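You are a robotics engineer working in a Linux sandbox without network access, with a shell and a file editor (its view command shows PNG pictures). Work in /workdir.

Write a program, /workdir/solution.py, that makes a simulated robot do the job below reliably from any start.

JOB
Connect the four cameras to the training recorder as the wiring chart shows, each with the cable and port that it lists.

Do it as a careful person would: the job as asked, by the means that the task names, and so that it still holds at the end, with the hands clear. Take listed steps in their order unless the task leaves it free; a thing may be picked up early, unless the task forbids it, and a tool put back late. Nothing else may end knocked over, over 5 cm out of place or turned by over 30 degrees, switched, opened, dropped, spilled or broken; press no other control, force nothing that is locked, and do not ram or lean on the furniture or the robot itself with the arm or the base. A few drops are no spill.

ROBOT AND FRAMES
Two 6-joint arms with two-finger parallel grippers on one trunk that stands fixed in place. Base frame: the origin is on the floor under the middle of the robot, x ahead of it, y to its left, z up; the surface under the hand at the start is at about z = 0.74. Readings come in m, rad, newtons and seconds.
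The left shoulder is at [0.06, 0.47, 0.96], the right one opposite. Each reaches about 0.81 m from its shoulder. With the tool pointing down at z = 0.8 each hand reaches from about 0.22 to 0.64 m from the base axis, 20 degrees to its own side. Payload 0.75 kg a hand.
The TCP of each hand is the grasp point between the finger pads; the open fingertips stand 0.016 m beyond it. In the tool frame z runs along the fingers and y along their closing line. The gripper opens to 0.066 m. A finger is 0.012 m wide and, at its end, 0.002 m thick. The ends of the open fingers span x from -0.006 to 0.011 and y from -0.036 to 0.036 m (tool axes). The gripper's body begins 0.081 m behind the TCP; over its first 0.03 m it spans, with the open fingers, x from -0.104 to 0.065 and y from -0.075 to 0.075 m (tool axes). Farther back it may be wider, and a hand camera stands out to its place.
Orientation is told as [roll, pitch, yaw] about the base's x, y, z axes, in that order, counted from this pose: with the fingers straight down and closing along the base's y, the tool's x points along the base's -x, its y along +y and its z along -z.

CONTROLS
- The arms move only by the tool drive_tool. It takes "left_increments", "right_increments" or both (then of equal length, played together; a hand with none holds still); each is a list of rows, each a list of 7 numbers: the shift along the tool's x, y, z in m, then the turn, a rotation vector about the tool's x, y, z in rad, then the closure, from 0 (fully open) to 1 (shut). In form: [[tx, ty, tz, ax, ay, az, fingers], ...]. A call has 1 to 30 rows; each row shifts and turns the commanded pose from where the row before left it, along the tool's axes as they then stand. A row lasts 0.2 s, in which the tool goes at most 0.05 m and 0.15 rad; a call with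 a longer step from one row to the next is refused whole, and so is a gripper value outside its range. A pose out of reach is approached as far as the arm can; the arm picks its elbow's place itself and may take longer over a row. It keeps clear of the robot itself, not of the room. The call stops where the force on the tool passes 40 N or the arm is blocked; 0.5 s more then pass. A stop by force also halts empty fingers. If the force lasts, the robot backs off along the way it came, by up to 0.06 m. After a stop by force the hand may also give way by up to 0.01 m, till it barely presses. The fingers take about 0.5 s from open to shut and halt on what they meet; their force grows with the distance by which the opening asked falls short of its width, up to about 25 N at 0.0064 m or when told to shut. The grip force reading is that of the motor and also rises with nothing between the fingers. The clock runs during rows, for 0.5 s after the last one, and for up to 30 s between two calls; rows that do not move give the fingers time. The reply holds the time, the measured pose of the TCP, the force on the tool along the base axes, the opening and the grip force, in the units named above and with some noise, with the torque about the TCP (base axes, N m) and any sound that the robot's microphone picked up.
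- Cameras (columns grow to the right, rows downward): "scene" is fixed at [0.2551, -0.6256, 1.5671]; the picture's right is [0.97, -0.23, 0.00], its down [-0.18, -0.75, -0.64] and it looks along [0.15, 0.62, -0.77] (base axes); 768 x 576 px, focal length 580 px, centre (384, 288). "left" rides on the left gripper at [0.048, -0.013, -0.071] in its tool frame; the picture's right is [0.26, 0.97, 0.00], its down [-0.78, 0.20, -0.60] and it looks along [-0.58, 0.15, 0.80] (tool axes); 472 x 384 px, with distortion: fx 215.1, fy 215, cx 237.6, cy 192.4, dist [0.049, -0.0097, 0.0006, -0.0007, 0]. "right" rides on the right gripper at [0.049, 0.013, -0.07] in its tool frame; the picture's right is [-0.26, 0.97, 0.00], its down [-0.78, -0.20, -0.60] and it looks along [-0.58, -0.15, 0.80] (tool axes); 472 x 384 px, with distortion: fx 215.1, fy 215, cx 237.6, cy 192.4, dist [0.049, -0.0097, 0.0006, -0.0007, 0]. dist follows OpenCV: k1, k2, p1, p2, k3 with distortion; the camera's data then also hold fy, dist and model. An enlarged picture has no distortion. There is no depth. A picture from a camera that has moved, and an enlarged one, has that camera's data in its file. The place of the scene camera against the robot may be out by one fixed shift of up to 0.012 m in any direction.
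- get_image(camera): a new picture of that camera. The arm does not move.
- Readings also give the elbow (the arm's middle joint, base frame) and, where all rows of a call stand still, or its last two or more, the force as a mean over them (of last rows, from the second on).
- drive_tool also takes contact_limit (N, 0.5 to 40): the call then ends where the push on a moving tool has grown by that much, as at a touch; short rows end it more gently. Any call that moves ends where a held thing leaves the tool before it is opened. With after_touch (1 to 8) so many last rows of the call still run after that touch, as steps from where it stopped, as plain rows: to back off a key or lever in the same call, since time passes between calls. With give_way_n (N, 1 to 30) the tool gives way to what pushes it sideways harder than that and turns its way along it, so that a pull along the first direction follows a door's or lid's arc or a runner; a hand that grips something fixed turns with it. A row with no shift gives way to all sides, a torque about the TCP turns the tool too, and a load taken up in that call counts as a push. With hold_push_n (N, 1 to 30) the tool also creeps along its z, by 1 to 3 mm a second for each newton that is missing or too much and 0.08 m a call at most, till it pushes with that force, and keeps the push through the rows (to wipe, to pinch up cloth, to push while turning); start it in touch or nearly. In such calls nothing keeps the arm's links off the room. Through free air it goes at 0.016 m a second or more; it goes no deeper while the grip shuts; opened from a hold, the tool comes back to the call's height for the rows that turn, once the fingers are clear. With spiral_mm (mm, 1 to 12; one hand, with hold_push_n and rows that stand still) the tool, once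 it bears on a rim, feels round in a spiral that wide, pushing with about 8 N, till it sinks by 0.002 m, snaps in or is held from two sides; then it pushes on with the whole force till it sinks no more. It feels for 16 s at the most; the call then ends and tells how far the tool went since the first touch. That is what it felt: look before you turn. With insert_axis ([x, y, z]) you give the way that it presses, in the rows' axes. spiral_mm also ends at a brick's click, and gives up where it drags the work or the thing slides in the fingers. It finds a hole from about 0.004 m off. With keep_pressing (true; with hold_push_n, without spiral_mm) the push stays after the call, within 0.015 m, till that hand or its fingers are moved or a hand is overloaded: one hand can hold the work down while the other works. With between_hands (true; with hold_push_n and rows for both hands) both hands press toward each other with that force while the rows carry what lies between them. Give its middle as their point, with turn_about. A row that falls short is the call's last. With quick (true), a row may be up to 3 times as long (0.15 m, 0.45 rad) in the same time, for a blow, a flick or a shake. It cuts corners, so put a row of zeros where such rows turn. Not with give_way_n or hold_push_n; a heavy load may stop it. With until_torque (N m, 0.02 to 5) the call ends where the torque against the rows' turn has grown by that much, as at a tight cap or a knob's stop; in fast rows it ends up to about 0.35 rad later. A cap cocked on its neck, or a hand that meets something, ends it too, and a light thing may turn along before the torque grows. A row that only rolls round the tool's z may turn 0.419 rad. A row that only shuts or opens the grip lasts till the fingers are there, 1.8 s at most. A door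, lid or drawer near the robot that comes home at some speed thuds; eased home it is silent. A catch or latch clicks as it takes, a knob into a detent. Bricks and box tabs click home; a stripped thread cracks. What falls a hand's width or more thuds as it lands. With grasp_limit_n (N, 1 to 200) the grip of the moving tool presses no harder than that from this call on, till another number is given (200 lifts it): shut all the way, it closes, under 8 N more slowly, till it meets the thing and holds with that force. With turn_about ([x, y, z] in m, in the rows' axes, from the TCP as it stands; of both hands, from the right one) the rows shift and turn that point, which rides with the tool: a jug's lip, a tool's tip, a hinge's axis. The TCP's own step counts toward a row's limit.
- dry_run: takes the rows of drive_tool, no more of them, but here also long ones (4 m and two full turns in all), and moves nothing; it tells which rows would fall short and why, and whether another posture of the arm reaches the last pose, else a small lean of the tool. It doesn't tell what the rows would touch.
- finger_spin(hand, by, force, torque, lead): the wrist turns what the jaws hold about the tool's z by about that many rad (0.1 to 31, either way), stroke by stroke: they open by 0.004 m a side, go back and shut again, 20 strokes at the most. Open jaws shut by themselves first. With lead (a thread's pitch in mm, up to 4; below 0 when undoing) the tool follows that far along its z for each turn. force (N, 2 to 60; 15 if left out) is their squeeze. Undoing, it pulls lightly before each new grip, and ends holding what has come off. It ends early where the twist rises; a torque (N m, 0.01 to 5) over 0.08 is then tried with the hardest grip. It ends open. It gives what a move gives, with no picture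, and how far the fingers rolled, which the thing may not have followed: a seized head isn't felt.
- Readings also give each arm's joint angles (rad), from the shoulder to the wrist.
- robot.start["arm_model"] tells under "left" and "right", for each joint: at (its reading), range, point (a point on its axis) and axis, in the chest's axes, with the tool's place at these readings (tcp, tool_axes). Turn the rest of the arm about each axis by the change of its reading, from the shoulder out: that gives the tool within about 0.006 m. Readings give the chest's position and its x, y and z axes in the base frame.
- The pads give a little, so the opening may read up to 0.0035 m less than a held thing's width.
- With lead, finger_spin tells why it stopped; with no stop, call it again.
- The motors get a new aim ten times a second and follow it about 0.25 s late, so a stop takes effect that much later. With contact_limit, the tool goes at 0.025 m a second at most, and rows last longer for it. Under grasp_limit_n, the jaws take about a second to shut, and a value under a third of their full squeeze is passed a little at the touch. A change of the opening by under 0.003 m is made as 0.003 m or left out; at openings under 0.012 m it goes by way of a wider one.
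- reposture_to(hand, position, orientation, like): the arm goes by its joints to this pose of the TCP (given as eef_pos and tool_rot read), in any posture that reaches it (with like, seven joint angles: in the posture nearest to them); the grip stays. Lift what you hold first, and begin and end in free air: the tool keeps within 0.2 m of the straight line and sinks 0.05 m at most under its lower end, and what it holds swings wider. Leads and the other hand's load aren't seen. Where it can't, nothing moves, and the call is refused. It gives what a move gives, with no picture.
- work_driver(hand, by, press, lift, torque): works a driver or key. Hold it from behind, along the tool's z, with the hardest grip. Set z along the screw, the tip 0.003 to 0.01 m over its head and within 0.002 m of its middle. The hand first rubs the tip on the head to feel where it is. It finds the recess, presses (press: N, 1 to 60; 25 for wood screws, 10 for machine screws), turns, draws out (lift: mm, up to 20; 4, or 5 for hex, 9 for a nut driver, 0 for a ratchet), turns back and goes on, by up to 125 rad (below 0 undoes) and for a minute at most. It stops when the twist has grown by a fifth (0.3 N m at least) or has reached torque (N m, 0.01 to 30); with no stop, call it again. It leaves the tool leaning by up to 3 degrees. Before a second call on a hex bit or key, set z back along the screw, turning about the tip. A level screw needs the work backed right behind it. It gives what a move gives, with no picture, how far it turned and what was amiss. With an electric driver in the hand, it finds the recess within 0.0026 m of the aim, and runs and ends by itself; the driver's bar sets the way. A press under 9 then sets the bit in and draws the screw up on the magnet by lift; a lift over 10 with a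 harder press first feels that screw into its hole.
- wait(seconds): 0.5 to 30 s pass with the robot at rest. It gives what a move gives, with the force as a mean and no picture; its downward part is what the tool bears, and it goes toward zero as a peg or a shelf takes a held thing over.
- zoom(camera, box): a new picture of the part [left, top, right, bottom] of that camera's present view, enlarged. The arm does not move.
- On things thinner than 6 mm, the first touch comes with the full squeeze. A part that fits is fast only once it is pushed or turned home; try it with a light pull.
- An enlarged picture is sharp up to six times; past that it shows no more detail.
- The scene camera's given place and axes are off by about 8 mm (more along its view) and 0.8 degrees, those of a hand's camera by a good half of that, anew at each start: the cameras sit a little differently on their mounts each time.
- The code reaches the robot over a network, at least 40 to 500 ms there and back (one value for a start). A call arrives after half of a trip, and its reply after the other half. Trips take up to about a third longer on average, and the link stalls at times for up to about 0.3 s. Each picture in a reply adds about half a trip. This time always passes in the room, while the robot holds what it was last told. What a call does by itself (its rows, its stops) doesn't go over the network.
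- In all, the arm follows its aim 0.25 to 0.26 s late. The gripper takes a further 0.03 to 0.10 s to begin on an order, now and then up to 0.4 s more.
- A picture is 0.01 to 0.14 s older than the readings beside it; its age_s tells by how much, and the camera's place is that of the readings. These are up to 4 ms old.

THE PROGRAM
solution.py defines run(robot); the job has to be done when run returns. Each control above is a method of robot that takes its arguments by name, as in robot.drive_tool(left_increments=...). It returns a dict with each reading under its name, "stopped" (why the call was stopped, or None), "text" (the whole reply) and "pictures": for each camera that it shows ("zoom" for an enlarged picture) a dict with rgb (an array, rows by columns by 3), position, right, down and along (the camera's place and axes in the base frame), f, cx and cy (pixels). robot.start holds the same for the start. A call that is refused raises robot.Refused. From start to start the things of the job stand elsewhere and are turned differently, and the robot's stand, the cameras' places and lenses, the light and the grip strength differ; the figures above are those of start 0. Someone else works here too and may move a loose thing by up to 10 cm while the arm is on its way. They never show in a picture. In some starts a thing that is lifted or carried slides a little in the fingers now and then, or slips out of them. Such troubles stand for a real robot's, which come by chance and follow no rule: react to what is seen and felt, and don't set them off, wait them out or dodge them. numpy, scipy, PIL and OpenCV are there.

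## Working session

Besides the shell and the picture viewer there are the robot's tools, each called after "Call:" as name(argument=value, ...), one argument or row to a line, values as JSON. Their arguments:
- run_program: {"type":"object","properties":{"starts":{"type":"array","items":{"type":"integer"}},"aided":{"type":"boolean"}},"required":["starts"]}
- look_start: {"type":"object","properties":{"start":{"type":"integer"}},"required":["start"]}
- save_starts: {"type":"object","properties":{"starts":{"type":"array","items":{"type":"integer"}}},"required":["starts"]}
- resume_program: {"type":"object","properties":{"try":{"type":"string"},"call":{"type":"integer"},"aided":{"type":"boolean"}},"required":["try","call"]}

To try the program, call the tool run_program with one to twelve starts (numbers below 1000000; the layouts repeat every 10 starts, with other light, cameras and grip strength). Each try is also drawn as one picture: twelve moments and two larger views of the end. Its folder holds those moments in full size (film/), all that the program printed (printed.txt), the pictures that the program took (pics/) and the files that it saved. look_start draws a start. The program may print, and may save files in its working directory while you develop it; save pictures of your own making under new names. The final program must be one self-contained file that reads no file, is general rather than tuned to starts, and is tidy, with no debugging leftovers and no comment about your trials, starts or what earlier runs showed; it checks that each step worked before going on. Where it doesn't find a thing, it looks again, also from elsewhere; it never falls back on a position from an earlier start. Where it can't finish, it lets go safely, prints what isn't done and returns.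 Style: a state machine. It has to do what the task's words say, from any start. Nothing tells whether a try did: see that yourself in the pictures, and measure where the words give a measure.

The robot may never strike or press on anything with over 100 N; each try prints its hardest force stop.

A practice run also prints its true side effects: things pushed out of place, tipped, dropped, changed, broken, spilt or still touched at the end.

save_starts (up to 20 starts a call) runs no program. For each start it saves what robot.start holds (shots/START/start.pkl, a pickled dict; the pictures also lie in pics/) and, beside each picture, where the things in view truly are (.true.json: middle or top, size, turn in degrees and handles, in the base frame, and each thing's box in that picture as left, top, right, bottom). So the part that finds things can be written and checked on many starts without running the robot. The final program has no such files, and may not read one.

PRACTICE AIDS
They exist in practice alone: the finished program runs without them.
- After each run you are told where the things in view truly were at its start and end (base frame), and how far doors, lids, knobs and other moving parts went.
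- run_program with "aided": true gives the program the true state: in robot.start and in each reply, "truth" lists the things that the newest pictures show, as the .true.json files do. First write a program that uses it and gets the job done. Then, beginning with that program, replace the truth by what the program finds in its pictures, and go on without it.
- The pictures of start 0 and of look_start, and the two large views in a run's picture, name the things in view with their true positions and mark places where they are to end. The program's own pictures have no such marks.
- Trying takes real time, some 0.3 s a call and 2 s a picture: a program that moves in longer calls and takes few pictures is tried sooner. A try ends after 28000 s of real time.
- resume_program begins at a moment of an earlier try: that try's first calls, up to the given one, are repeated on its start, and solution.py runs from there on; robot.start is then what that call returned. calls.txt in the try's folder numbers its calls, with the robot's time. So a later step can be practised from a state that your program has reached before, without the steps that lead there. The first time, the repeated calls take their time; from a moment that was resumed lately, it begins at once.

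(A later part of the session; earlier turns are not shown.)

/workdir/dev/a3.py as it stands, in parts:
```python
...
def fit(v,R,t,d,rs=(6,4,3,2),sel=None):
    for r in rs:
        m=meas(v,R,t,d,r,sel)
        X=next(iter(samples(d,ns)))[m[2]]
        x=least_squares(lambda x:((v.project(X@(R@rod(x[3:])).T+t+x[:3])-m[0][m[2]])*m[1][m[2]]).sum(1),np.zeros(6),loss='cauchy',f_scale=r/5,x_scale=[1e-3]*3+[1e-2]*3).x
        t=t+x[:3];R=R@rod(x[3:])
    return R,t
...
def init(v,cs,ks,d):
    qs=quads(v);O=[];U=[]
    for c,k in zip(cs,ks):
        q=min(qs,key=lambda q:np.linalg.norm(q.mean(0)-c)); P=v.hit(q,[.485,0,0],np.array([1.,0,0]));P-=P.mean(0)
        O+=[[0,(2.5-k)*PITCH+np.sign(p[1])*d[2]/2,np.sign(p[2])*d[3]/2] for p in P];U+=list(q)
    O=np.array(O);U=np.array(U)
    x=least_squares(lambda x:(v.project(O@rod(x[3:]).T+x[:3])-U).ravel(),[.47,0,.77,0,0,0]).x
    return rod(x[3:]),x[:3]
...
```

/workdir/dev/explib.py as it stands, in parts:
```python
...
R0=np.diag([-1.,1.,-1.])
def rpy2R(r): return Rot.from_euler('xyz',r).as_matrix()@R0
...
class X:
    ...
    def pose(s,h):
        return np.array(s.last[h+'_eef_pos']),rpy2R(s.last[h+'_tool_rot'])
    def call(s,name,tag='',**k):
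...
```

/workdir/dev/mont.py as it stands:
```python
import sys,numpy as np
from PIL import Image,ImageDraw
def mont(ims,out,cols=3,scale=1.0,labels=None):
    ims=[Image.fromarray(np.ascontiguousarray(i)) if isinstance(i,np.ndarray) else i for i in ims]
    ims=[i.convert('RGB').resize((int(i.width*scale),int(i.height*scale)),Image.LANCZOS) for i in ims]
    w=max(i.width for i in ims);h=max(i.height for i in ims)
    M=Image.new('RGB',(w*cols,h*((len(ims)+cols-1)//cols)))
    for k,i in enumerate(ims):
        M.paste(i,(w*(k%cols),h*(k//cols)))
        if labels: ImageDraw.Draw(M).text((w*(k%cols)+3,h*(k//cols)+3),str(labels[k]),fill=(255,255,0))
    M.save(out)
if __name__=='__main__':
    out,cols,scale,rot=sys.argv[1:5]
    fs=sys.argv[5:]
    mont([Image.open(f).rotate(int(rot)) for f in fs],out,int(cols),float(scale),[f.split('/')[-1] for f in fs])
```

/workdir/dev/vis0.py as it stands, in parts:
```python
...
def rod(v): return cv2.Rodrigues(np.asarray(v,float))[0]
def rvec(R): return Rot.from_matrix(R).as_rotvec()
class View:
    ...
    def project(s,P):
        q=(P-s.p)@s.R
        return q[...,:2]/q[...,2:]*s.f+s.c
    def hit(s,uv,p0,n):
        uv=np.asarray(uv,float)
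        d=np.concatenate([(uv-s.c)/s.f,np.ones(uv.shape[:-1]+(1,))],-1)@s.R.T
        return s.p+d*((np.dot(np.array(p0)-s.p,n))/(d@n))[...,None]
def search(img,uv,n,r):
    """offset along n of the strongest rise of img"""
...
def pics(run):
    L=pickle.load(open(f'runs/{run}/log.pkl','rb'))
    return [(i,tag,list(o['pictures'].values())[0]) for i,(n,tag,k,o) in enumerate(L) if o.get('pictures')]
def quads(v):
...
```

View /workdir/pics/a.png

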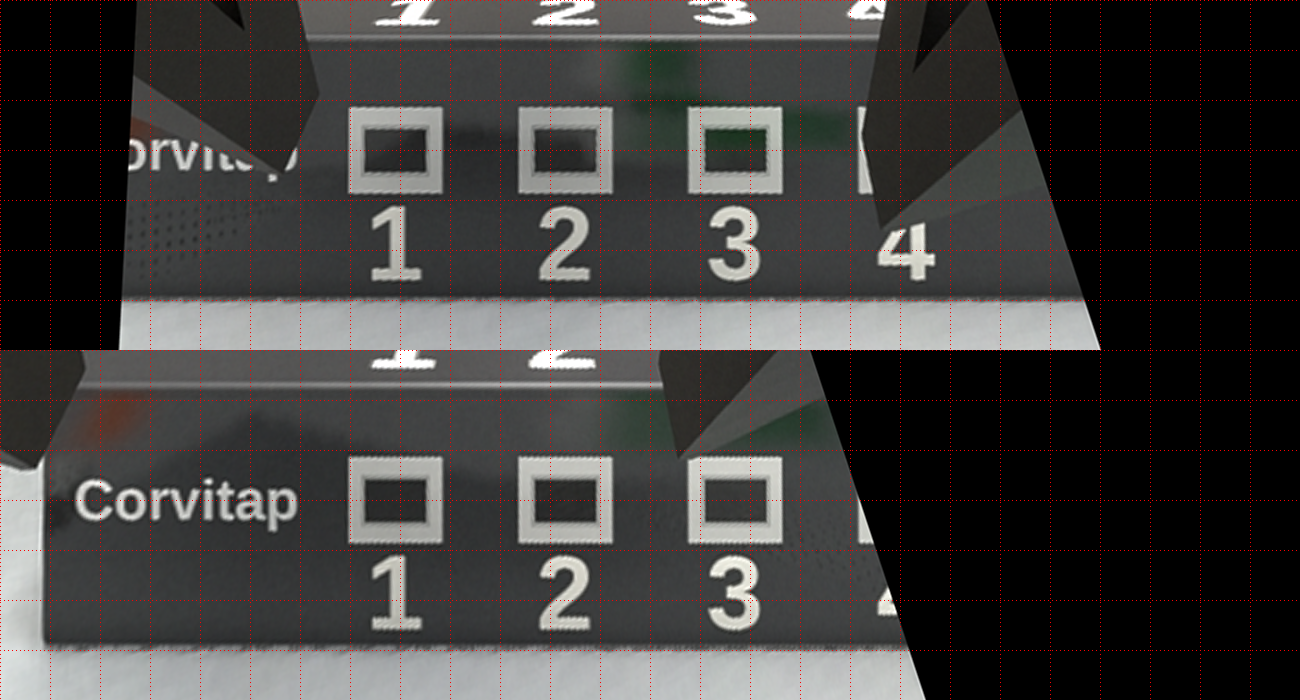

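```bash
cd /workdir; cat > dev/a4.py <<'EOF'
import sys;sys.path.insert(0,'dev')
from vis0 import *
from mont import mont
from scipy.optimize import least_squares
from scipy.spatial import ConvexHull
def sphere_oct():
    o=[]
    for el in np.radians([0,22.5,45,67.5]):
        for az in np.radians(np.linspace(0,90,5)): o.append([np.cos(el)*np.cos(az),np.cos(el)*np.sin(az),np.sin(el)])
    return np.array(o+[[0,0,1]])
OCT=sphere_oct(); SG=np.array([[a,b,c] for a in(1,-1) for b in(1,-1) for c in(1,-1)])
def parts(d):
    Lb,H,r,Lt,wt,ht,ch,Lc,r1,r2,zt=d; W=0.014
    boot=((np.array([Lb/2,W/2,H/2])-r+OCT*r)[None]*SG[:,None]).reshape(-1,3)-[Lb/2,0,0]
    S=SG[:4,1:]
    tip=np.vstack([np.c_[np.full(4,x),S*[wt/2-c,ht/2-c]+[0,zt]] for x,c in((0,0),(Lt-ch,0),(Lt,ch))])
    a=np.linspace(0,2*np.pi,24,endpoint=False)
    cone=np.vstack([np.c_[np.full(24,x),q*np.cos(a),q*np.sin(a)] for x,q in((-Lb,r1),(-Lb-Lc,r2))])
    return boot,tip,cone
def contour(v,R,t,P,step=4):
    uv=v.project(P@R.T+t); h=ConvexHull(uv); i=h.vertices; j=np.roll(i,-1)
    L=np.linalg.norm(uv[j]-uv[i],axis=1); cum=np.r_[0,np.cumsum(L)]; s=np.arange(0,cum[-1],step); k=np.searchsorted(cum,s,'right')-1
    f=(s-cum[k])/L[k]; e=(uv[j]-uv[i])[k]/L[k,None]
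    return i[k],j[k],f,np.c_[-e[:,1],e[:,0]],h.equations
def meas(v,R,t,d,r):
    Ps=parts(d); C=[contour(v,R,t,P) for P in Ps]; out=[]
    f=v.rgb.astype(np.float32); col=(f[...,0]-f[...,2])
    for a,(P,(i,j,fr,n,eq)) in enumerate(zip(Ps,C)):
        X=P[i]*(1-fr[:,None])+P[j]*fr[:,None]; uv=v.project(X@R.T+t); ok=np.ones(len(uv),bool)
        for b in range(3):
            if b!=a: ok&=(uv@C[b][4][:,:2].T+C[b][4][:,2]).max(1)>2
        if a==2: ok&=(X[:,0]>-d[0]-d[7]+0.001)
        if a==1:
            o1,g1=search(v.gray,uv,n,r);o2,g2=search(-v.gray,uv,n,r); off=np.where(g1>g2,o1,o2);g=np.maximum(g1,g2); ok&=g>3
        else: off,g=search(col,uv,n,r); ok&=g>10
        out.append((i[ok],j[ok],fr[ok,None],n[ok],(uv+n*off[:,None])[ok]))
    return out
def res(v,R,t,d,m):
    return np.concatenate([((v.project((P[i]*(1-f)+P[j]*f)@R.T+t)-uv)*n).sum(1) for P,(i,j,f,n,uv) in zip(parts(d),m)])
def draw(v,R,t,d,S=2):
    im=cv2.resize(v.rgb,None,fx=S,fy=S,interpolation=cv2.INTER_CUBIC)
    for P in parts(d):
        q=((v.project(P@R.T+t)+0.5)*S-0.5)*16; cv2.polylines(im,[cv2.convexHull(q.astype(np.int32))],True,(0,0,255),1,cv2.LINE_AA,4)
    return im[::-1,::-1]
if __name__=='__main__':
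    d=np.array([0.022,0.011,0.0013,0.014,0.0117,0.008,0.0008,0.011,0.0045,0.0033,0])
    man=[(228,172),(247,178),(268,180),(264,212),(256,222),(245,212)]
    S=[]
    for (i,tag,p),m in zip([x for x in pics('006_start0') if x[1]=='plug'],man):
        v=View(p); c=v.hit([471-m[0],382-m[1]],[0,0,0.752],np.array([0,0,1.]))
        best=None
        f=v.rgb.astype(np.float32); mask=(f[...,0]-f[...,2])>50
        def cost(x):
            R=rod([0,0,x[3]]); t=x[:3]-R@[-0.011,0,0]; im=np.zeros(mask.shape,np.uint8); b,tp,co=parts(d)
            for P in(b,co): cv2.fillConvexPoly(im,cv2.convexHull(v.project(P@R.T+t).astype(np.int32)),1)
            ring=cv2.dilate(im,np.ones((15,15)))-im
            return -(mask[im>0].mean()-mask[ring>0].mean())
        from scipy.optimize import minimize
        x0=np.r_[c,-np.pi/2]
        x=minimize(cost,x0,method='Nelder-Mead',options=dict(initial_simplex=x0+np.vstack([np.zeros(4),np.diag([.003,.003,.005,.1])]))).x
        R=rod([0,0,x[3]]); t=x[:3]-R@[-0.011,0,0]
        for r in(10,6,4,3):
            m=meas(v,R,t,d,r); x=least_squares(lambda x:res(v,R@rod(x[3:]),t+x[:3],d,m),np.zeros(6),loss='cauchy',f_scale=r/4,x_scale='jac').x; R=R@rod(x[3:]);t=t+x[:3]
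        S.append([v,R,t])
    for r in (8,6,4,3,2,2):
        ms=[meas(v,R,t,d,r) for v,R,t in S]; n=len(d)
        x=least_squares(lambda x:np.concatenate([res(v,R@rod(x[n+3+6*i:n+6+6*i]),t+x[n+6*i:n+3+6*i],d+x[:n],m) for i,((v,R,t),m) in enumerate(zip(S,ms))]),np.zeros(n+6*len(S)),loss='cauchy',f_scale=r/4,x_scale='jac').x
        d+=x[:n]
        for i,s in enumerate(S): s[1]=s[1]@rod(x[n+3+6*i:n+6+6*i]); s[2]=s[2]+x[n+6*i:n+3+6*i]
        print(d*1e3)
    for v,R,t in S: print(t,Rot.from_matrix(R).as_euler('ZYX',degrees=True))
    mont([draw(*s,d)[100:650,100:850] for s in S],'pics/a.png',3,0.8)
EOF
python3 dev/a4.py
```

```text
[23.322 11.213  1.988 13.584 11.839  8.306  0.742  4.999  4.861  3.979 -0.064]
[ 23.685  11.257   2.03   13.45   11.837   8.279   0.716 -13.549   4.86    7.41   -0.008]
[    23.604     11.187      2.004     13.566     11.847      8.241      0.801 513637.502 216243.854 895457.011     -0.019]
[    25.925     11.187      2.004     13.566     11.847      8.241      0.801 513641.913 210800.696 895449.326     -0.019]
[    24.863     11.187      2.004     13.566     11.847      8.241      0.801 513639.466 212548.636 895453.59      -0.019]
[    24.863     11.187      2.004     13.566     11.847      8.241      0.801 513639.466 212548.636 895453.59      -0.019]
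[0.392 0.099 0.747] [-91.781  -0.359   1.741]
[0.39  0.093 0.747] [-92.923  -3.056   0.476]
[0.388 0.094 0.751] [-92.949  -1.306   1.166]
[0.385 0.092 0.749] [-93.249  -1.227  -1.801]
[0.383 0.092 0.745] [-94.174  -1.05    2.133]
[0.389 0.093 0.746] [-92.939  -0.909   0.238]
```

View /workdir/pics/a.png

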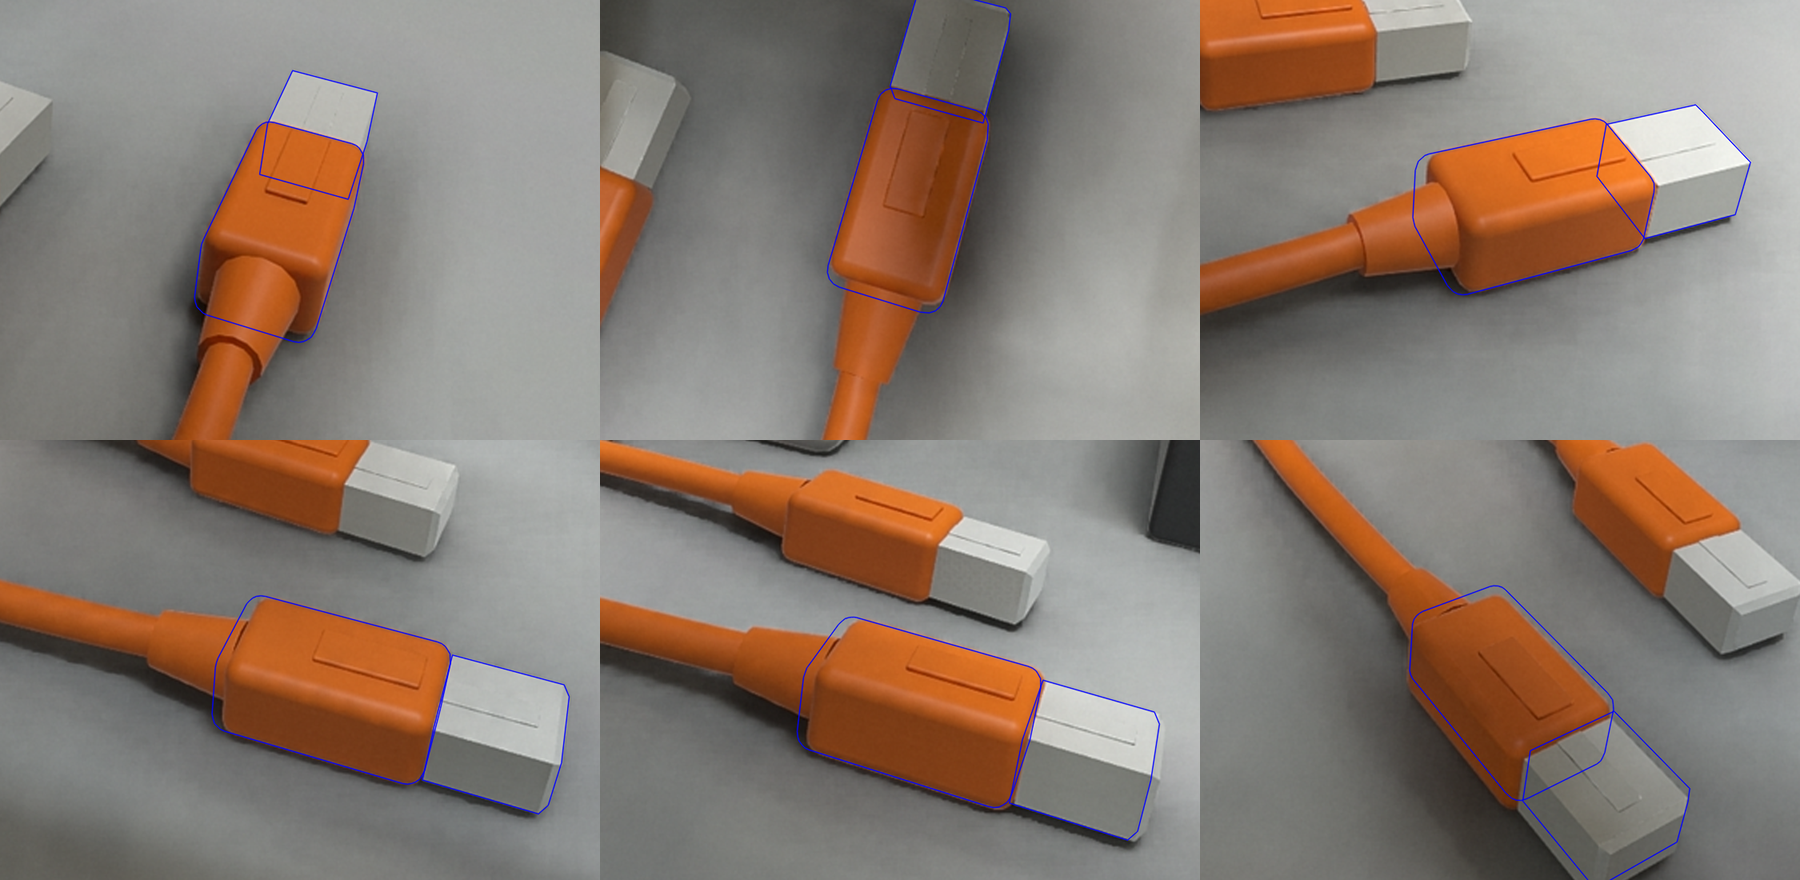

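```bash
cd /workdir; sed -i 's/Lb,H,r,Lt,wt,ht,ch,Lc,r1,r2,zt=d; W=0.014/Lb,H,r,Lt,wt,ht,ch,Lc,r1,r2,zt=d; W=0.014; Lc=0.047-Lb-Lt/; s/d=np.array(\[0.022,0.011,0.0013,0.014,0.0117,0.008,0.0008,0.011,0.0045,0.0033,0\])/d=np.array([0.0235,0.011,0.0015,0.0135,0.0117,0.008,0.0008,0.010,0.0048,0.0035,0])/' dev/a4.py; sed -i 's/for i,((v,R,t),m) in enumerate(zip(S,ms))\]),np.zeros(n+6/for i,((v,R,t),m) in enumerate(zip(S,ms))]+[x[:n]*500]),np.zeros(n+6/' dev/a4.py; python3 dev/a4.py
```

```text
[23.572 11.114  1.903 13.633 11.836  8.19   0.807 10.     4.875  3.498 -0.052]
[23.695 11.223  2.011 13.477 11.829  8.205  0.783 10.     4.869  3.485 -0.025]
[23.721 11.236  2.008 13.358 11.825  8.264  0.625 10.     4.868  3.467 -0.015]
[23.589 11.165  2.019 13.523 11.838  8.227  0.796 10.     4.836  3.439 -0.021]
[23.569 11.116  2.001 13.61  11.86   8.179  0.87  10.     4.831  3.448 -0.019]
[23.523 11.093  1.984 13.634 11.863  8.173  0.873 10.     4.833  3.44  -0.019]
[0.392 0.099 0.748] [-91.859  -0.525   1.661]
[0.39  0.093 0.747] [-92.86   -2.696   0.647]
[0.388 0.094 0.751] [-92.881  -1.255   1.433]
[0.385 0.092 0.749] [-93.346  -1.344  -0.988]
[0.383 0.092 0.745] [-92.786  -0.095   2.988]
[0.387 0.091 0.748] [-92.971  -0.915   0.266]
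```

View /workdir/pics/a.png

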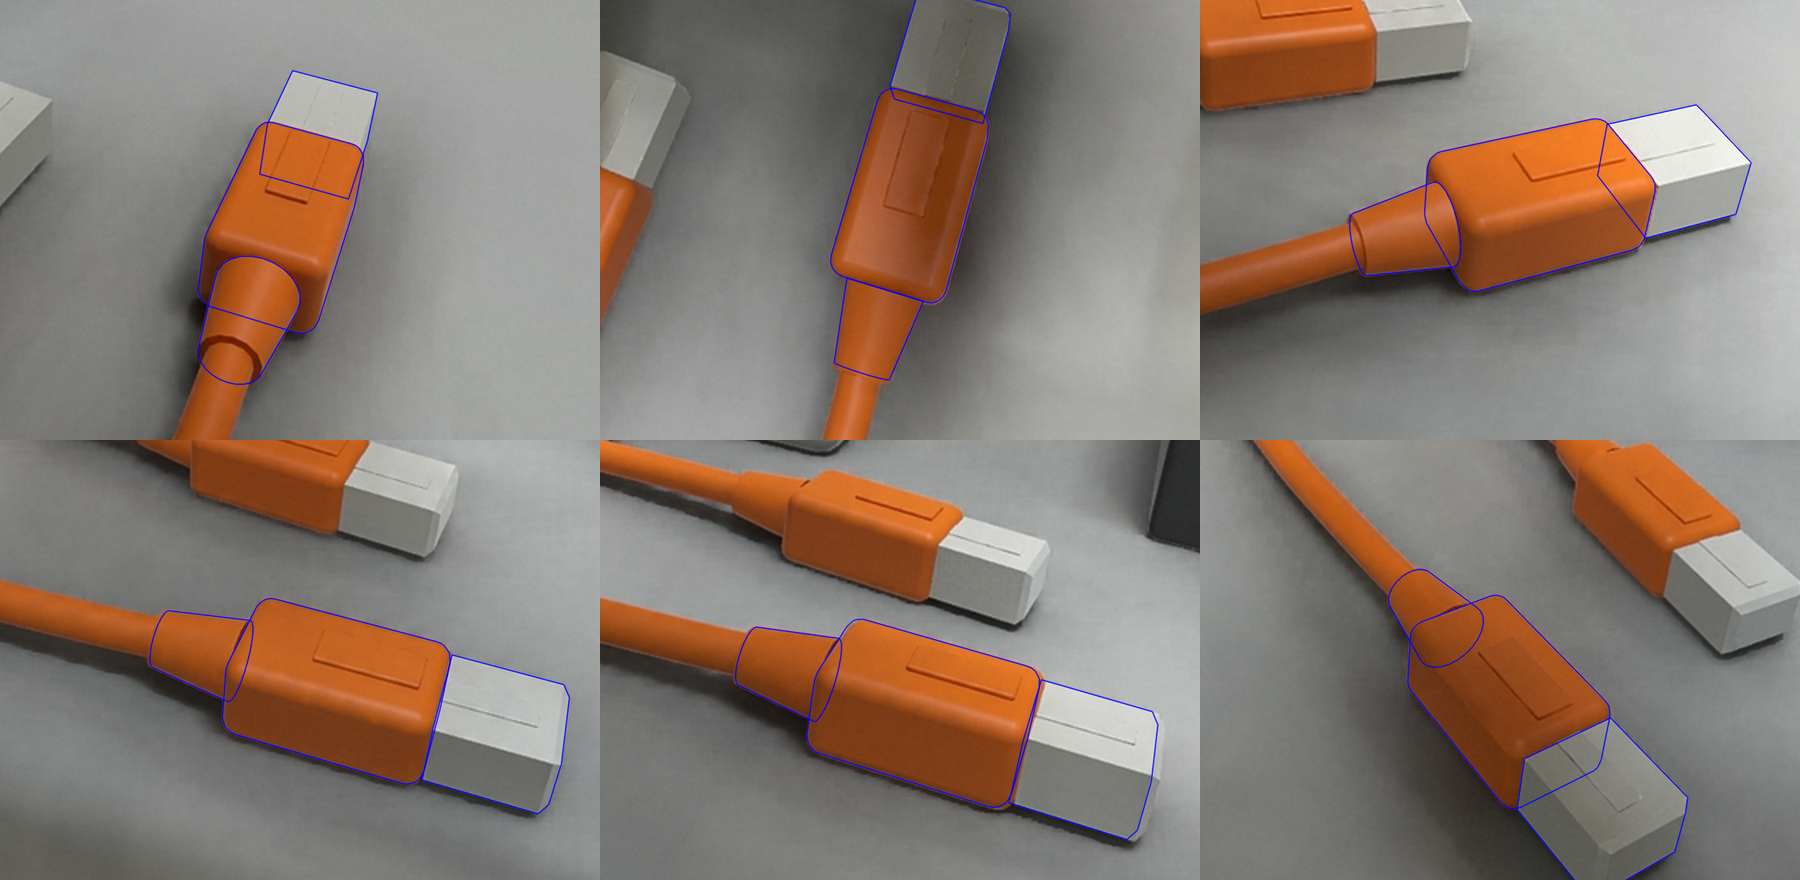

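```bash
cd /workdir; cat > dev/a5.py <<'EOF'
import sys;sys.path.insert(0,'dev')
from vis0 import *
from explib import rpy2R
from mont import mont
from scipy.optimize import least_squares
def mount(st,h):
    v=View(st['pictures'][h]); R=rpy2R(st[h+'_tool_rot']); return R.T@(v.p-st[h+'_eef_pos']),R.T@v.R
def edges(d,w):
    th,sf,sr,si,so,w0,xf=d; E=[]; L=0.022
    for s in(1,-1):
        y=s*(w/2+w0); z=0.016
        A=np.array([xf,y,z]);B=np.array([0.006,y,z]);B2=B+[0,s*th,0]
        c=np.array([0,y+s*0.004,0.0])
        E+=[(A,A+[-sf*L,s*si*L,-L],c),(A,B,c),(B2,B2+[sr*L,s*so*L,-L],c)]
    return E
def samples(d,w):
    X=[];T=[];C=[]
    for a,b,c in edges(d,w):
        for f in np.linspace(.08,.92,14): X.append(a+(b-a)*f);T.append(b-a);C.append(c)
    return np.array(X),np.array(T),np.array(C)
def meas(v,t,d,w,r):
    X,T,C=samples(d,w); uv=v.project(X+t); tg=v.project(X+t+.01*T)-uv; tg/=np.linalg.norm(tg,axis=1)[:,None]
    n=np.c_[-tg[:,1],tg[:,0]]; n*=-np.sign(((v.project(C+t)-uv)*n).sum(1))[:,None]
    off,g=search(v.gray,uv,n,r); return uv+n*off[:,None],n,(g>5)&(uv>3).all(1)&(uv<np.array(v.gray.shape[::-1])-4).all(1)
def res(v,t,d,w,m): return ((v.project(samples(d,w)[0]+t)-m[0])*m[1]).sum(1)[m[2]]
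def draw(v,t,d,w,S=1):
    im=cv2.resize(v.rgb,None,fx=S,fy=S,interpolation=cv2.INTER_CUBIC)
    for a,b,c in edges(d,w):
        q=((v.project(np.array([a,b])+t)+0.5)*S-0.5)*16; cv2.line(im,tuple(q[0].astype(int)),tuple(q[1].astype(int)),(255,0,0),1,cv2.LINE_AA,4)
    return im[::-1,::-1]
if __name__=='__main__':
    for i in range(0,20,4):
        st=pickle.load(open(f'shots/{i}/start.pkl','rb'))
        for h in('left','right'): p,R=mount(st,h); print(i,h,p*1e3,R[:,2],R[:,0],st['pictures'][h]['cx'],st['pictures'][h]['dist'])
    st=pickle.load(open('shots/5/start.pkl','rb')); L=pickle.load(open('runs/005_start5/log.pkl','rb'))
    S=[]
    for i in(12,18,21,24):
        v=View(L[i][3]['pictures']['zoom']); v.p,v.R=mount(st,'right'); S.append((v,L[i-2][3]['right_width']))
    d=np.array([0.002,0.42,0.3,0.08,0.42,0,-0.006]);t=np.zeros(3)
    for r in(25,20,15,10,6,4,3,2):
        ms=[meas(v,t,d,w,r) for v,w in S]; k=np.array([1,1,1,1,1,1,1.])*(r<16)
        o=least_squares(lambda x:np.concatenate([res(v,t+x[:3],d+x[3:]*k,w,m) for (v,w),m in zip(S,ms)]+[x[3:]*[300,3,3,3,3,300,300]]),np.zeros(10),loss='cauchy',f_scale=r/4,x_scale='jac'); x=o.x
        t+=x[:3];d+=x[3:]*k; print(t*1e3,d*[1e3,1,1,1,1,1e3,1e3],np.median(abs(o.fun)))
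    mont([draw(v,t,d,w) for v,w in S],'pics/a.png',4,1)
EOF
python3 dev/a5.py
```

```text
0 left [ 48.597 -12.792 -70.893] [-0.577  0.153  0.802] [ 0.256  0.967 -0.   ] 237.6 [ 0.049 -0.01   0.001 -0.001  0.   ]
0 right [ 49.046  14.009 -69.199] [-0.577 -0.154  0.802] [-0.256  0.967  0.001] 237.6 [ 0.049 -0.01   0.001 -0.001  0.   ]
4 left [ 47.713 -13.04  -70.94 ] [-0.576  0.154  0.803] [ 0.258  0.966 -0.   ] 237.6 [ 0.049 -0.01   0.001 -0.001  0.   ]
4 right [ 48.348  11.634 -69.691] [-0.576 -0.152  0.803] [-0.254  0.967  0.001] 237.6 [ 0.049 -0.01   0.001 -0.001  0.   ]
8 left [ 47.715 -12.355 -71.088] [-0.576  0.153  0.803] [0.258 0.966 0.001] 237.6 [ 0.049 -0.01   0.001 -0.001  0.   ]
8 right [ 47.706  11.755 -70.02 ] [-0.577 -0.153  0.802] [-0.256  0.967  0.   ] 237.6 [ 0.049 -0.01   0.001 -0.001  0.   ]
12 left [ 47.897 -13.092 -70.901] [-0.577  0.153  0.802] [0.256 0.967 0.   ] 237.6 [ 0.049 -0.01   0.001 -0.001  0.   ]
12 right [ 48.764  12.812 -70.334] [-0.578 -0.152  0.802] [-0.255  0.967 -0.   ] 237.6 [ 0.049 -0.01   0.001 -0.001  0.   ]
16 left [ 48.255 -12.619 -71.103] [-0.577  0.152  0.803] [0.255 0.967 0.   ] 237.6 [ 0.049 -0.01   0.001 -0.001  0.   ]
16 right [ 48.03   13.502 -69.909] [-0.577 -0.153  0.802] [-0.256  0.967 -0.   ] 237.6 [ 0.049 -0.01   0.001 -0.001  0.   ]
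[ 0.789  3.498 -1.116] [ 2.    0.42  0.3   0.08  0.42  0.   -6.  ] 2.310110201697502
[ 0.971  3.5   -1.51 ] [ 2.    0.42  0.3   0.08  0.42  0.   -6.  ] 2.3849385910324554
[0.805 3.375 0.69 ] [ 1.859  0.335  0.201  0.096  0.459 -0.017 -3.589] 0.13687206540467187
[0.884 3.399 0.81 ] [ 1.824  0.331  0.21   0.092  0.429 -0.074 -3.932] 0.1026469860199643
[0.896 3.399 0.811] [ 1.794  0.331  0.208  0.092  0.435 -0.073 -3.942] 0.10063646441983506
[0.895 3.399 0.813] [ 1.797  0.331  0.209  0.092  0.434 -0.074 -3.939] 0.0988668868357509
[0.893 3.399 0.815] [ 1.799  0.331  0.209  0.091  0.433 -0.074 -3.936] 0.09753344457179323
[0.89  3.4   0.821] [ 1.804  0.331  0.209  0.091  0.431 -0.075 -3.929] 0.09388774858393317
```

View /workdir/pics/a.png

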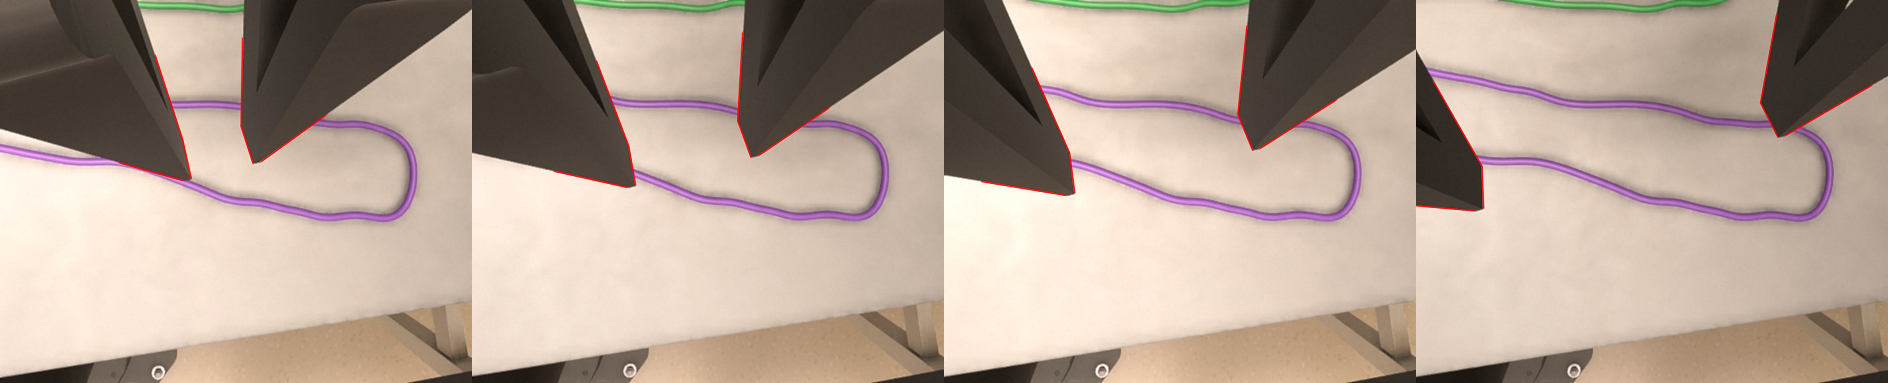

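```bash
cd /workdir; cat > dev/a6.py <<'EOF'
import sys;sys.path.insert(0,'dev')
from a5 import *
d=np.array([0.0018,0.331,0.209,0.091,0.431,-0.000075,-0.00393])
for h in('left','right'):
  T=[]
  for i in range(20):
    st=pickle.load(open(f'shots/{i}/start.pkl','rb')); v=View(st['pictures'][h]); v.p,v.R=mount(st,h); w=0.066; t=np.zeros(3); v.gray=np.log(v.gray+10)*80
    for r in(14,10,6,4,3,2):
        m=meas(v,t,d,w,r); o=least_squares(lambda x:res(v,t+x,d,w,m),np.zeros(3),loss='cauchy',f_scale=r/4,x_scale='jac'); t=t+o.x
    T.append(np.r_[t*1e3,(v.p-t)*1e3,np.median(abs(o.fun))])
  T=np.array(T); print(h,np.median(T,0),T.std(0)); print(T[:6])
L=pickle.load(open('runs/006_start0/log.pkl','rb'))
for i in range(1,len(L)):
    if L[i][3].get('pictures') and 'left_eef_pos' in L[i-1][3]:
        v=View(list(L[i][3]['pictures'].values())[0]); st=L[i-1][3]; R=rpy2R(st['left_tool_rot']); print(R.T@(v.p-st['left_eef_pos'])*1e3,(R.T@v.R)[:,2])
EOF
python3 dev/a6.py
```

```text
left [  3.046   0.287  -1.923  45.022 -13.116 -69.04    0.188] [3.51  2.6   4.688 3.445 2.612 4.602 0.092]
[[  3.964   0.373  -3.242  44.633 -13.165 -67.651   0.093]
 [  7.149  -3.162  -6.03   41.077  -9.557 -64.674   0.112]
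 [  1.362   2.518   5.422  46.635 -15.238 -76.432   0.131]
 [  5.865   1.322  -0.112  41.773 -13.773 -70.717   0.342]
 [  2.302  -0.313   2.13   45.411 -12.727 -73.069   0.192]
 [  5.081  -4.552  -2.102  42.702  -7.711 -68.721   0.211]]
right [  1.778  -0.099   0.115  46.768  12.872 -69.948   0.194] [2.92  2.903 5.871 3.025 3.244 5.96  0.081]
[[  2.243  -1.32  -17.678  46.803  15.329 -51.521   0.402]
 [ -3.181  -2.895   5.468  51.244  16.16  -75.556   0.141]
 [ -4.841  -0.404   5.336  53.186  13.968 -75.533   0.126]
 [  4.853  -1.261  -5.538  43.313  13.126 -64.536   0.1  ]
 [  1.019   1.157   0.154  47.33   10.477 -69.845   0.188]
 [  1.012   3.436   0.076  47.078   8.335 -70.05    0.123]]
[ 47.983 -12.933 -71.122] [-0.576  0.154  0.803]
[ 47.823 -13.064 -71.038] [-0.577  0.154  0.802]
[ 48.083 -13.084 -71.153] [-0.577  0.154  0.802]
[ 48.376 -12.957 -70.871] [-0.577  0.152  0.802]
[ 48.165 -12.826 -71.138] [-0.577  0.153  0.802]
[ 48.318 -12.854 -70.85 ] [-0.576  0.153  0.803]
[ 48.275 -12.802 -71.222] [-0.577  0.152  0.802]
[ 48.316 -13.17  -71.051] [-0.578  0.153  0.802]
[ 48.381 -12.808 -71.21 ] [-0.578  0.153  0.802]
[ 48.425 -13.303 -71.211] [-0.577  0.153  0.802]
```

```bash
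cd /workdir; cat > dev/a7.py <<'EOF'
import sys;sys.path.insert(0,'dev')
from a3 import *
d=np.array([0.0188,0.0173,0.01234,0.00864,0.030,0.121,0.121,0.022])
P=[x for x in pics('004_start0') if x[1].startswith('step')]
R=rod(np.radians([-.6,-1.4,-2.2]));t=np.array([.45,-.047,.783])
v=View(P[0][2]); R,t=init(v,[(170,252)],[1],d); 
t0=t+R@[0,0.051,0]; R=rod(np.radians([-.6,-1.4,-2.2])); t=t0-R@[0,0.051,0]
R,t=fit(v,R,t,d,(10,8,6,4,3),sel=lambda I:(I<8)|(I>=32)&(I<34)); R0,t0=R,t
mont([draw(v,R,t,d)],'pics/a.png',1)
vp=v
for i,tag,p in P:
    v=View(p); R,t=fit(v,R,t,d,(6,4,3),sel=lambda I:(I<8)|(I>=32)&(I<34))
    q=t+R@[0,0.051,0]; 
    print(tag.ljust(10),'cam',np.round((v.p-vp.p)*1e3,1),'port',np.round((q-t0-R0@[0,.051,0])*1e3,2),np.round(np.degrees(rvec(R)),1),'px',np.round(v.project(q)-v.project(t0+R0@[0,.051,0]),1))
print(t0)
EOF
python3 dev/a7.py | awk 'NR%2==0'
```

```text
step 0 2   cam [ 0.3 -0.9  1.2] port [-0.03  0.02  0.2 ] [ 0.2 -2.7 -1.5] px [-0.1  0.5]
step 0 4   cam [ 1.2 -1.3  0.7] port [0.17 0.29 0.01] [ 0.1 -2.8 -1.6] px [0.9 0.5]
step 0 8   cam [ 5.2 -1.6  0.5] port [0.29 0.31 0.29] [ 0.1 -2.8 -1.6] px [0.8 1.6]
step 0 12  cam [ 8.4 -1.4  1.3] port [0.49 0.28 0.18] [ 0.1 -3.  -1.6] px [0.7 1.6]
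step 0 10  cam [ 8.8 -1.6  1.4] port [0.57 0.25 0.24] [-0.  -3.4 -1.3] px [0.5 1.9]
step 0 8   cam [ 8.7 -1.7  1.1] port [0.61 0.15 0.19] [ 0.1 -3.  -1.5] px [0.2 1.8]
step 0 6   cam [ 7.1 -1.8  0.1] port [0.53 0.24 0.33] [ 0.1 -2.9 -1.6] px [0.4 2.1]
step 0 4   cam [ 4.7 -0.5 -2.9] port [0.5  0.22 0.08] [-0.  -2.8 -1.6] px [0.5 1.3]
step 0 2   cam [ 1.8 -0.1 -5.2] port [ 0.48  0.21 -0.19] [ 0.1 -2.9 -1.3] px [0.7 0.4]
step 0 0   cam [-0.3  0.3 -7.1] port [ 0.    0.   -0.24] [ 0.1 -2.8 -1.3] px [ 0.2 -0.7]
step 0 -4  cam [ -4.6   0.9 -10.1] port [-0.12  0.07 -0.46] [ 0.1 -3.  -0.9] px [ 0.5 -1.5]
step 0 -5  cam [ -6.3   1.6 -11.7] port [-0.16  0.12 -0.57] [ 0.1 -3.  -1. ] px [ 0.8 -1.8]
step 0 -3  cam [ -6.2   1.2 -11.4] port [-0.1  -0.17 -0.8 ] [ 0.1 -3.  -0.9] px [-0.  -2.6]
step 0 -1  cam [-4.7  0.5 -9.4] port [ 0.15  0.17 -0.63] [ 0.1 -2.9 -1. ] px [ 0.9 -1.5]
step 1 1   cam [-3.3  0.1 -7.9] port [-0.01 -0.06 -0.37] [ 0.1 -2.9 -1. ] px [ 0.  -1.1]
step 1 3   cam [ -3.4   2.2 -10.3] port [-0.19 -0.1  -0.67] [ 0.1 -2.9 -1. ] px [ 0.1 -2.3]
step 1 6   cam [ -4.    6.  -13.8] port [-0.5   0.48 -0.58] [ 0.  -3.1 -1. ] px [ 2.1 -2.2]
step 1 10  cam [ -4.2  10.1 -17.7] port [-0.56  0.57 -0.88] [-0.  -3.2 -0.9] px [ 2.7 -3.2]
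step 1 11  cam [ -4.5  12.4 -17.3] port [-0.86  0.82 -0.38] [ 0.  -3.1 -1. ] px [ 3.1 -1.9]
step 1 9   cam [ -3.8  11.6 -16.3] port [-0.7   0.66 -0.54] [ 0.  -3.2 -1. ] px [ 2.7 -2.3]
step 1 7   cam [ -2.8   9.9 -13.5] port [-0.76  0.59 -0.48] [ 0.1 -3.  -1.1] px [ 2.4 -2.2]
step 1 5   cam [-1.3  7.5 -9.7] port [-0.25  0.69 -0.33] [ 0.1 -3.  -1.2] px [ 2.6 -0.9]
step 1 3   cam [-1.2  5.5 -7.7] port [ 0.1   0.43 -0.49] [ 0.2 -3.  -1. ] px [ 1.8 -1. ]
step 1 1   cam [-0.7  3.1 -4.7] port [-0.12  0.31 -0.04] [ 0.2 -2.8 -1.3] px [ 1.1 -0.1]
step 1 -2  cam [ 0.3 -0.8  0.2] port [0.06 0.15 0.23] [ 0.2 -2.7 -1.5] px [0.3 0.8]
step 1 -6  cam [ 0.1 -6.1  0.7] port [ 0.42 -0.19  0.06] [-0.8 -3.1 -2.4] px [-0.8  0.7]
step 1 -4  cam [ 0.  -6.3  0.5] port [ 0.41 -0.27  0.08] [-0.9 -2.8 -2.7] px [-1.1  0.7]
step 1 -2  cam [-1.8 -3.5 -3.4] port [ 0.25 -0.04 -0.02] [-0.5 -3.2 -1.8] px [-0.2  0.3]
step 1 0   cam [-2.1 -2.3 -4.8] port [ 0.46  0.05 -0.22] [ 0.1 -2.9 -1.2] px [0.1 0.1]
step 2 2   cam [-1.9 -1.4 -5.8] port [ 0.58  0.07 -0.52] [ 0.1 -3.  -1.1] px [ 0.4 -0.6]
step 2 4   cam [-1.9 -1.  -5.9] port [ 0.69  0.13 -0.51] [ 0.1 -2.9 -1. ] px [ 0.5 -0.3]
step 2 8   cam [-2.4 -0.4 -6. ] port [ 0.53 -0.1  -0.65] [ 0.2 -2.9 -0.9] px [-0.1 -1.1]
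step 2 12  cam [-3.   1.  -5.6] port [ 0.43  0.09 -0.43] [ 0.2 -2.9 -0.9] px [ 0.5 -0.5]
step 2 10  cam [-3.   0.9 -4.9] port [ 0.3   0.12 -0.38] [ 0.2 -2.9 -1. ] px [ 0.5 -0.6]
step 2 8   cam [-2.9  0.9 -4.5] port [ 0.23  0.11 -0.31] [ 0.2 -2.9 -1.1] px [ 0.5 -0.5]
step 2 6   cam [-2.7  0.6 -4.1] port [ 0.24 -0.04 -0.15] [ 0.2 -2.9 -1.1] px [-0.1 -0.1]
step 2 4   cam [-2.4  0.6 -3.9] port [ 0.34  0.27 -0.23] [ 0.2 -2.9 -1.1] px [1. 0.]
step 2 2   cam [-2.  -0.2 -3.9] port [ 0.38  0.12 -0.33] [ 0.2 -2.9 -1. ] px [ 0.5 -0.3]
step 2 0   cam [-1.7 -0.5 -4. ] port [ 0.4   0.1  -0.39] [ 0.2 -2.9 -1.1] px [ 0.4 -0.4]
step 2 -4  cam [-1.2 -1.3 -4.1] port [ 0.27 -0.01 -0.22] [-0.1 -3.  -1.4] px [ 0.  -0.2]
step 2 -5  cam [-1.  -1.5 -4.3] port [ 0.31 -0.02 -0.22] [-0.1 -3.  -1.4] px [-0.  -0.1]
step 2 -3  cam [-0.9 -1.5 -4.5] port [ 0.24  0.01 -0.15] [-0.  -2.9 -1.5] px [ 0.  -0.1]
step 2 -1  cam [-1.  -1.5 -4.6] port [ 0.22 -0.02 -0.18] [-0.  -2.9 -1.4] px [-0.  -0.2]
[ 0.452 -0.045  0.78 ]
```

```bash
cd /workdir; cat > dev/a8.py <<'EOF'
import sys,json;sys.path.insert(0,'dev')
from vis0 import *
for i in range(20):
    st=pickle.load(open(f'shots/{i}/start.pkl','rb')); line=f'{i:2d} '
    for cam in('scene','left','right'):
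        v=View(st['pictures'][cam]); f=v.rgb.astype(np.float32)
        xx,yy=np.meshgrid(np.arange(.25,.42,.004),np.arange(-.3,.3,.004)); uv=v.project(np.c_[xx.ravel(),yy.ravel(),np.full(xx.size,.74)]).round().astype(int)
        ok=(uv>=0).all(1)&(uv<f.shape[1::-1]).all(1); px=f[uv[ok,1],uv[ok,0]]; px=px[(px.mean(1)>90)&(px.max(1)<250)]
        g=np.median(px/px.mean(1,keepdims=True),0); w=f/g
        a=w[...,0]-(w[...,1]+w[...,2])/2; b=(w[...,1]-w[...,2])*.866; sat=np.hypot(a,b)/(w.max(2)+20); hue=np.degrees(np.arctan2(b,a))
        line+=f'| {g[0]:.2f} {g[2]:.2f} '
        for col in('red','orange','green','purple'):
            H=[];S=[]
            for t in json.load(open(f'shots/{i}/pics/000_{cam}.true.json'))['things']:
                if t['name']==col+' plug' and 'box' in t:
                    l,tp,r,bt=np.maximum(t['box'],0); s=sat[tp:bt,l:r].ravel(); h=hue[tp:bt,l:r].ravel()
                    if len(s)>20 and (s>.3).sum()>15: k=s>=np.percentile(s[s>.3],50); H+=list(h[k]);S+=list(s[k])
            line+=f'{np.median(H):4.0f}/{np.median(S)*100:2.0f} ' if H else '   -    '
    print(line)
EOF
python3 dev/a8.py
```

```text
 0 | 1.05 0.95    2/65   25/61  132/47  -88/40 | 1.00 0.99    1/55   23/56  132/44    -    | 1.03 0.96    2/66   25/55  132/40  -89/33 
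 1 | 0.99 0.99    2/67   24/64  133/49  -89/41 | 1.02 0.97    1/52   21/52  132/41  -88/41 | 0.99 0.99    -       -     133/45    -    
 2 | 1.03 0.96    2/66    -     133/48  -88/40 | 1.03 0.96    1/48   28/52  133/46    -    | 1.01 0.97    -       -     132/38    -    
 3 | 1.00 0.99    2/67   23/63  133/51  -90/43 | 1.05 0.95    -      21/55  131/42    -    | 1.04 0.95    -      23/64  131/41    -    
 4 | 1.03 0.96    1/65   22/66  133/47  -90/42 | 1.05 0.95    1/56   20/55  132/44    -    | 1.06 0.94    -      23/67  131/40  -90/35 
 5 | 1.03 0.96    2/61   31/42  131/48  -87/41 | 1.05 0.95    2/49   26/42    -     -88/38 | 1.09 0.92    2/63   26/46  131/43  -89/35 
 6 | 0.97 1.02    2/64   22/63  133/48  -89/42 | 0.95 1.08    1/52   21/55  133/47  -89/37 | 0.95 1.03    -       -     134/43    -    
 7 | 0.98 0.98    2/66   26/58  133/50  -88/41 | 1.05 0.94    -      24/50  132/47    -    | 0.99 0.99    1/59   25/59  132/42  -88/34 
 8 | 1.03 0.97    2/64   22/63  131/47  -88/40 | 1.02 0.98    1/51   22/55  131/42  -87/39 | 0.95 1.04    -      24/66  132/39  -89/38 
 9 | 1.05 0.94    2/68   25/63  131/48  -88/43 | 1.02 0.97    2/54   24/51  132/46  -89/36 | 1.02 0.97    -      24/62  131/43  -89/35 
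10 | 1.12 0.87    2/62   23/64  131/49  -88/42 | 1.07 0.91    2/55   27/53  131/43  -89/37 | 1.08 0.91    -       -     131/46    -    
11 | 1.01 0.97    2/63   23/56  133/49  -87/41 | 0.98 1.00    1/51   25/42  133/40  -87/38 | 0.98 1.00    2/63   25/48  133/38  -89/36 
12 | 1.07 0.92    2/68   23/61  131/49  -88/41 | 1.04 0.94    2/50   23/58  131/46    -    | 1.03 0.95    -       -     131/40    -    
13 | 0.98 1.02    1/62   25/55  134/48  -89/42 | 0.97 1.03    1/46   25/48  133/43    -    | 1.02 0.97    -      35/49  136/37    -    
14 | 1.04 0.94    2/64   22/64  131/44  -89/40 | 1.05 0.93    -      20/54  131/44    -    | 1.06 0.92    -      23/68  130/40  -91/35 
15 | 1.03 0.97    2/67   25/66  132/50  -88/42 | 1.04 0.96    1/57   22/57  132/46  -89/40 | 1.01 0.98    2/66   24/62  132/45  -90/36 
16 | 0.98 1.00    2/67   23/60  134/50  -88/43 | 1.00 1.00    2/52   25/46  133/46  -89/34 | 0.98 1.01    -      25/56  133/42  -89/35 
17 | 1.05 0.94    2/64   24/58  131/49  -88/42 | 1.02 0.98    1/46   29/47  131/43  -89/40 | 1.06 0.94    -      24/59  130/41  -89/34 
18 | 0.96 1.02    1/65   22/60  133/49  -89/43 | 1.01 0.98    1/59   22/60  132/44  -87/40 | 0.99 1.00    -       -     132/43  -89/35 
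19 | 1.02 0.97    2/65   24/63  132/48  -88/42 | 1.03 0.97    1/50   23/52  131/47  -89/37 | 1.03 0.96    -      24/60  131/40  -89/35 
```

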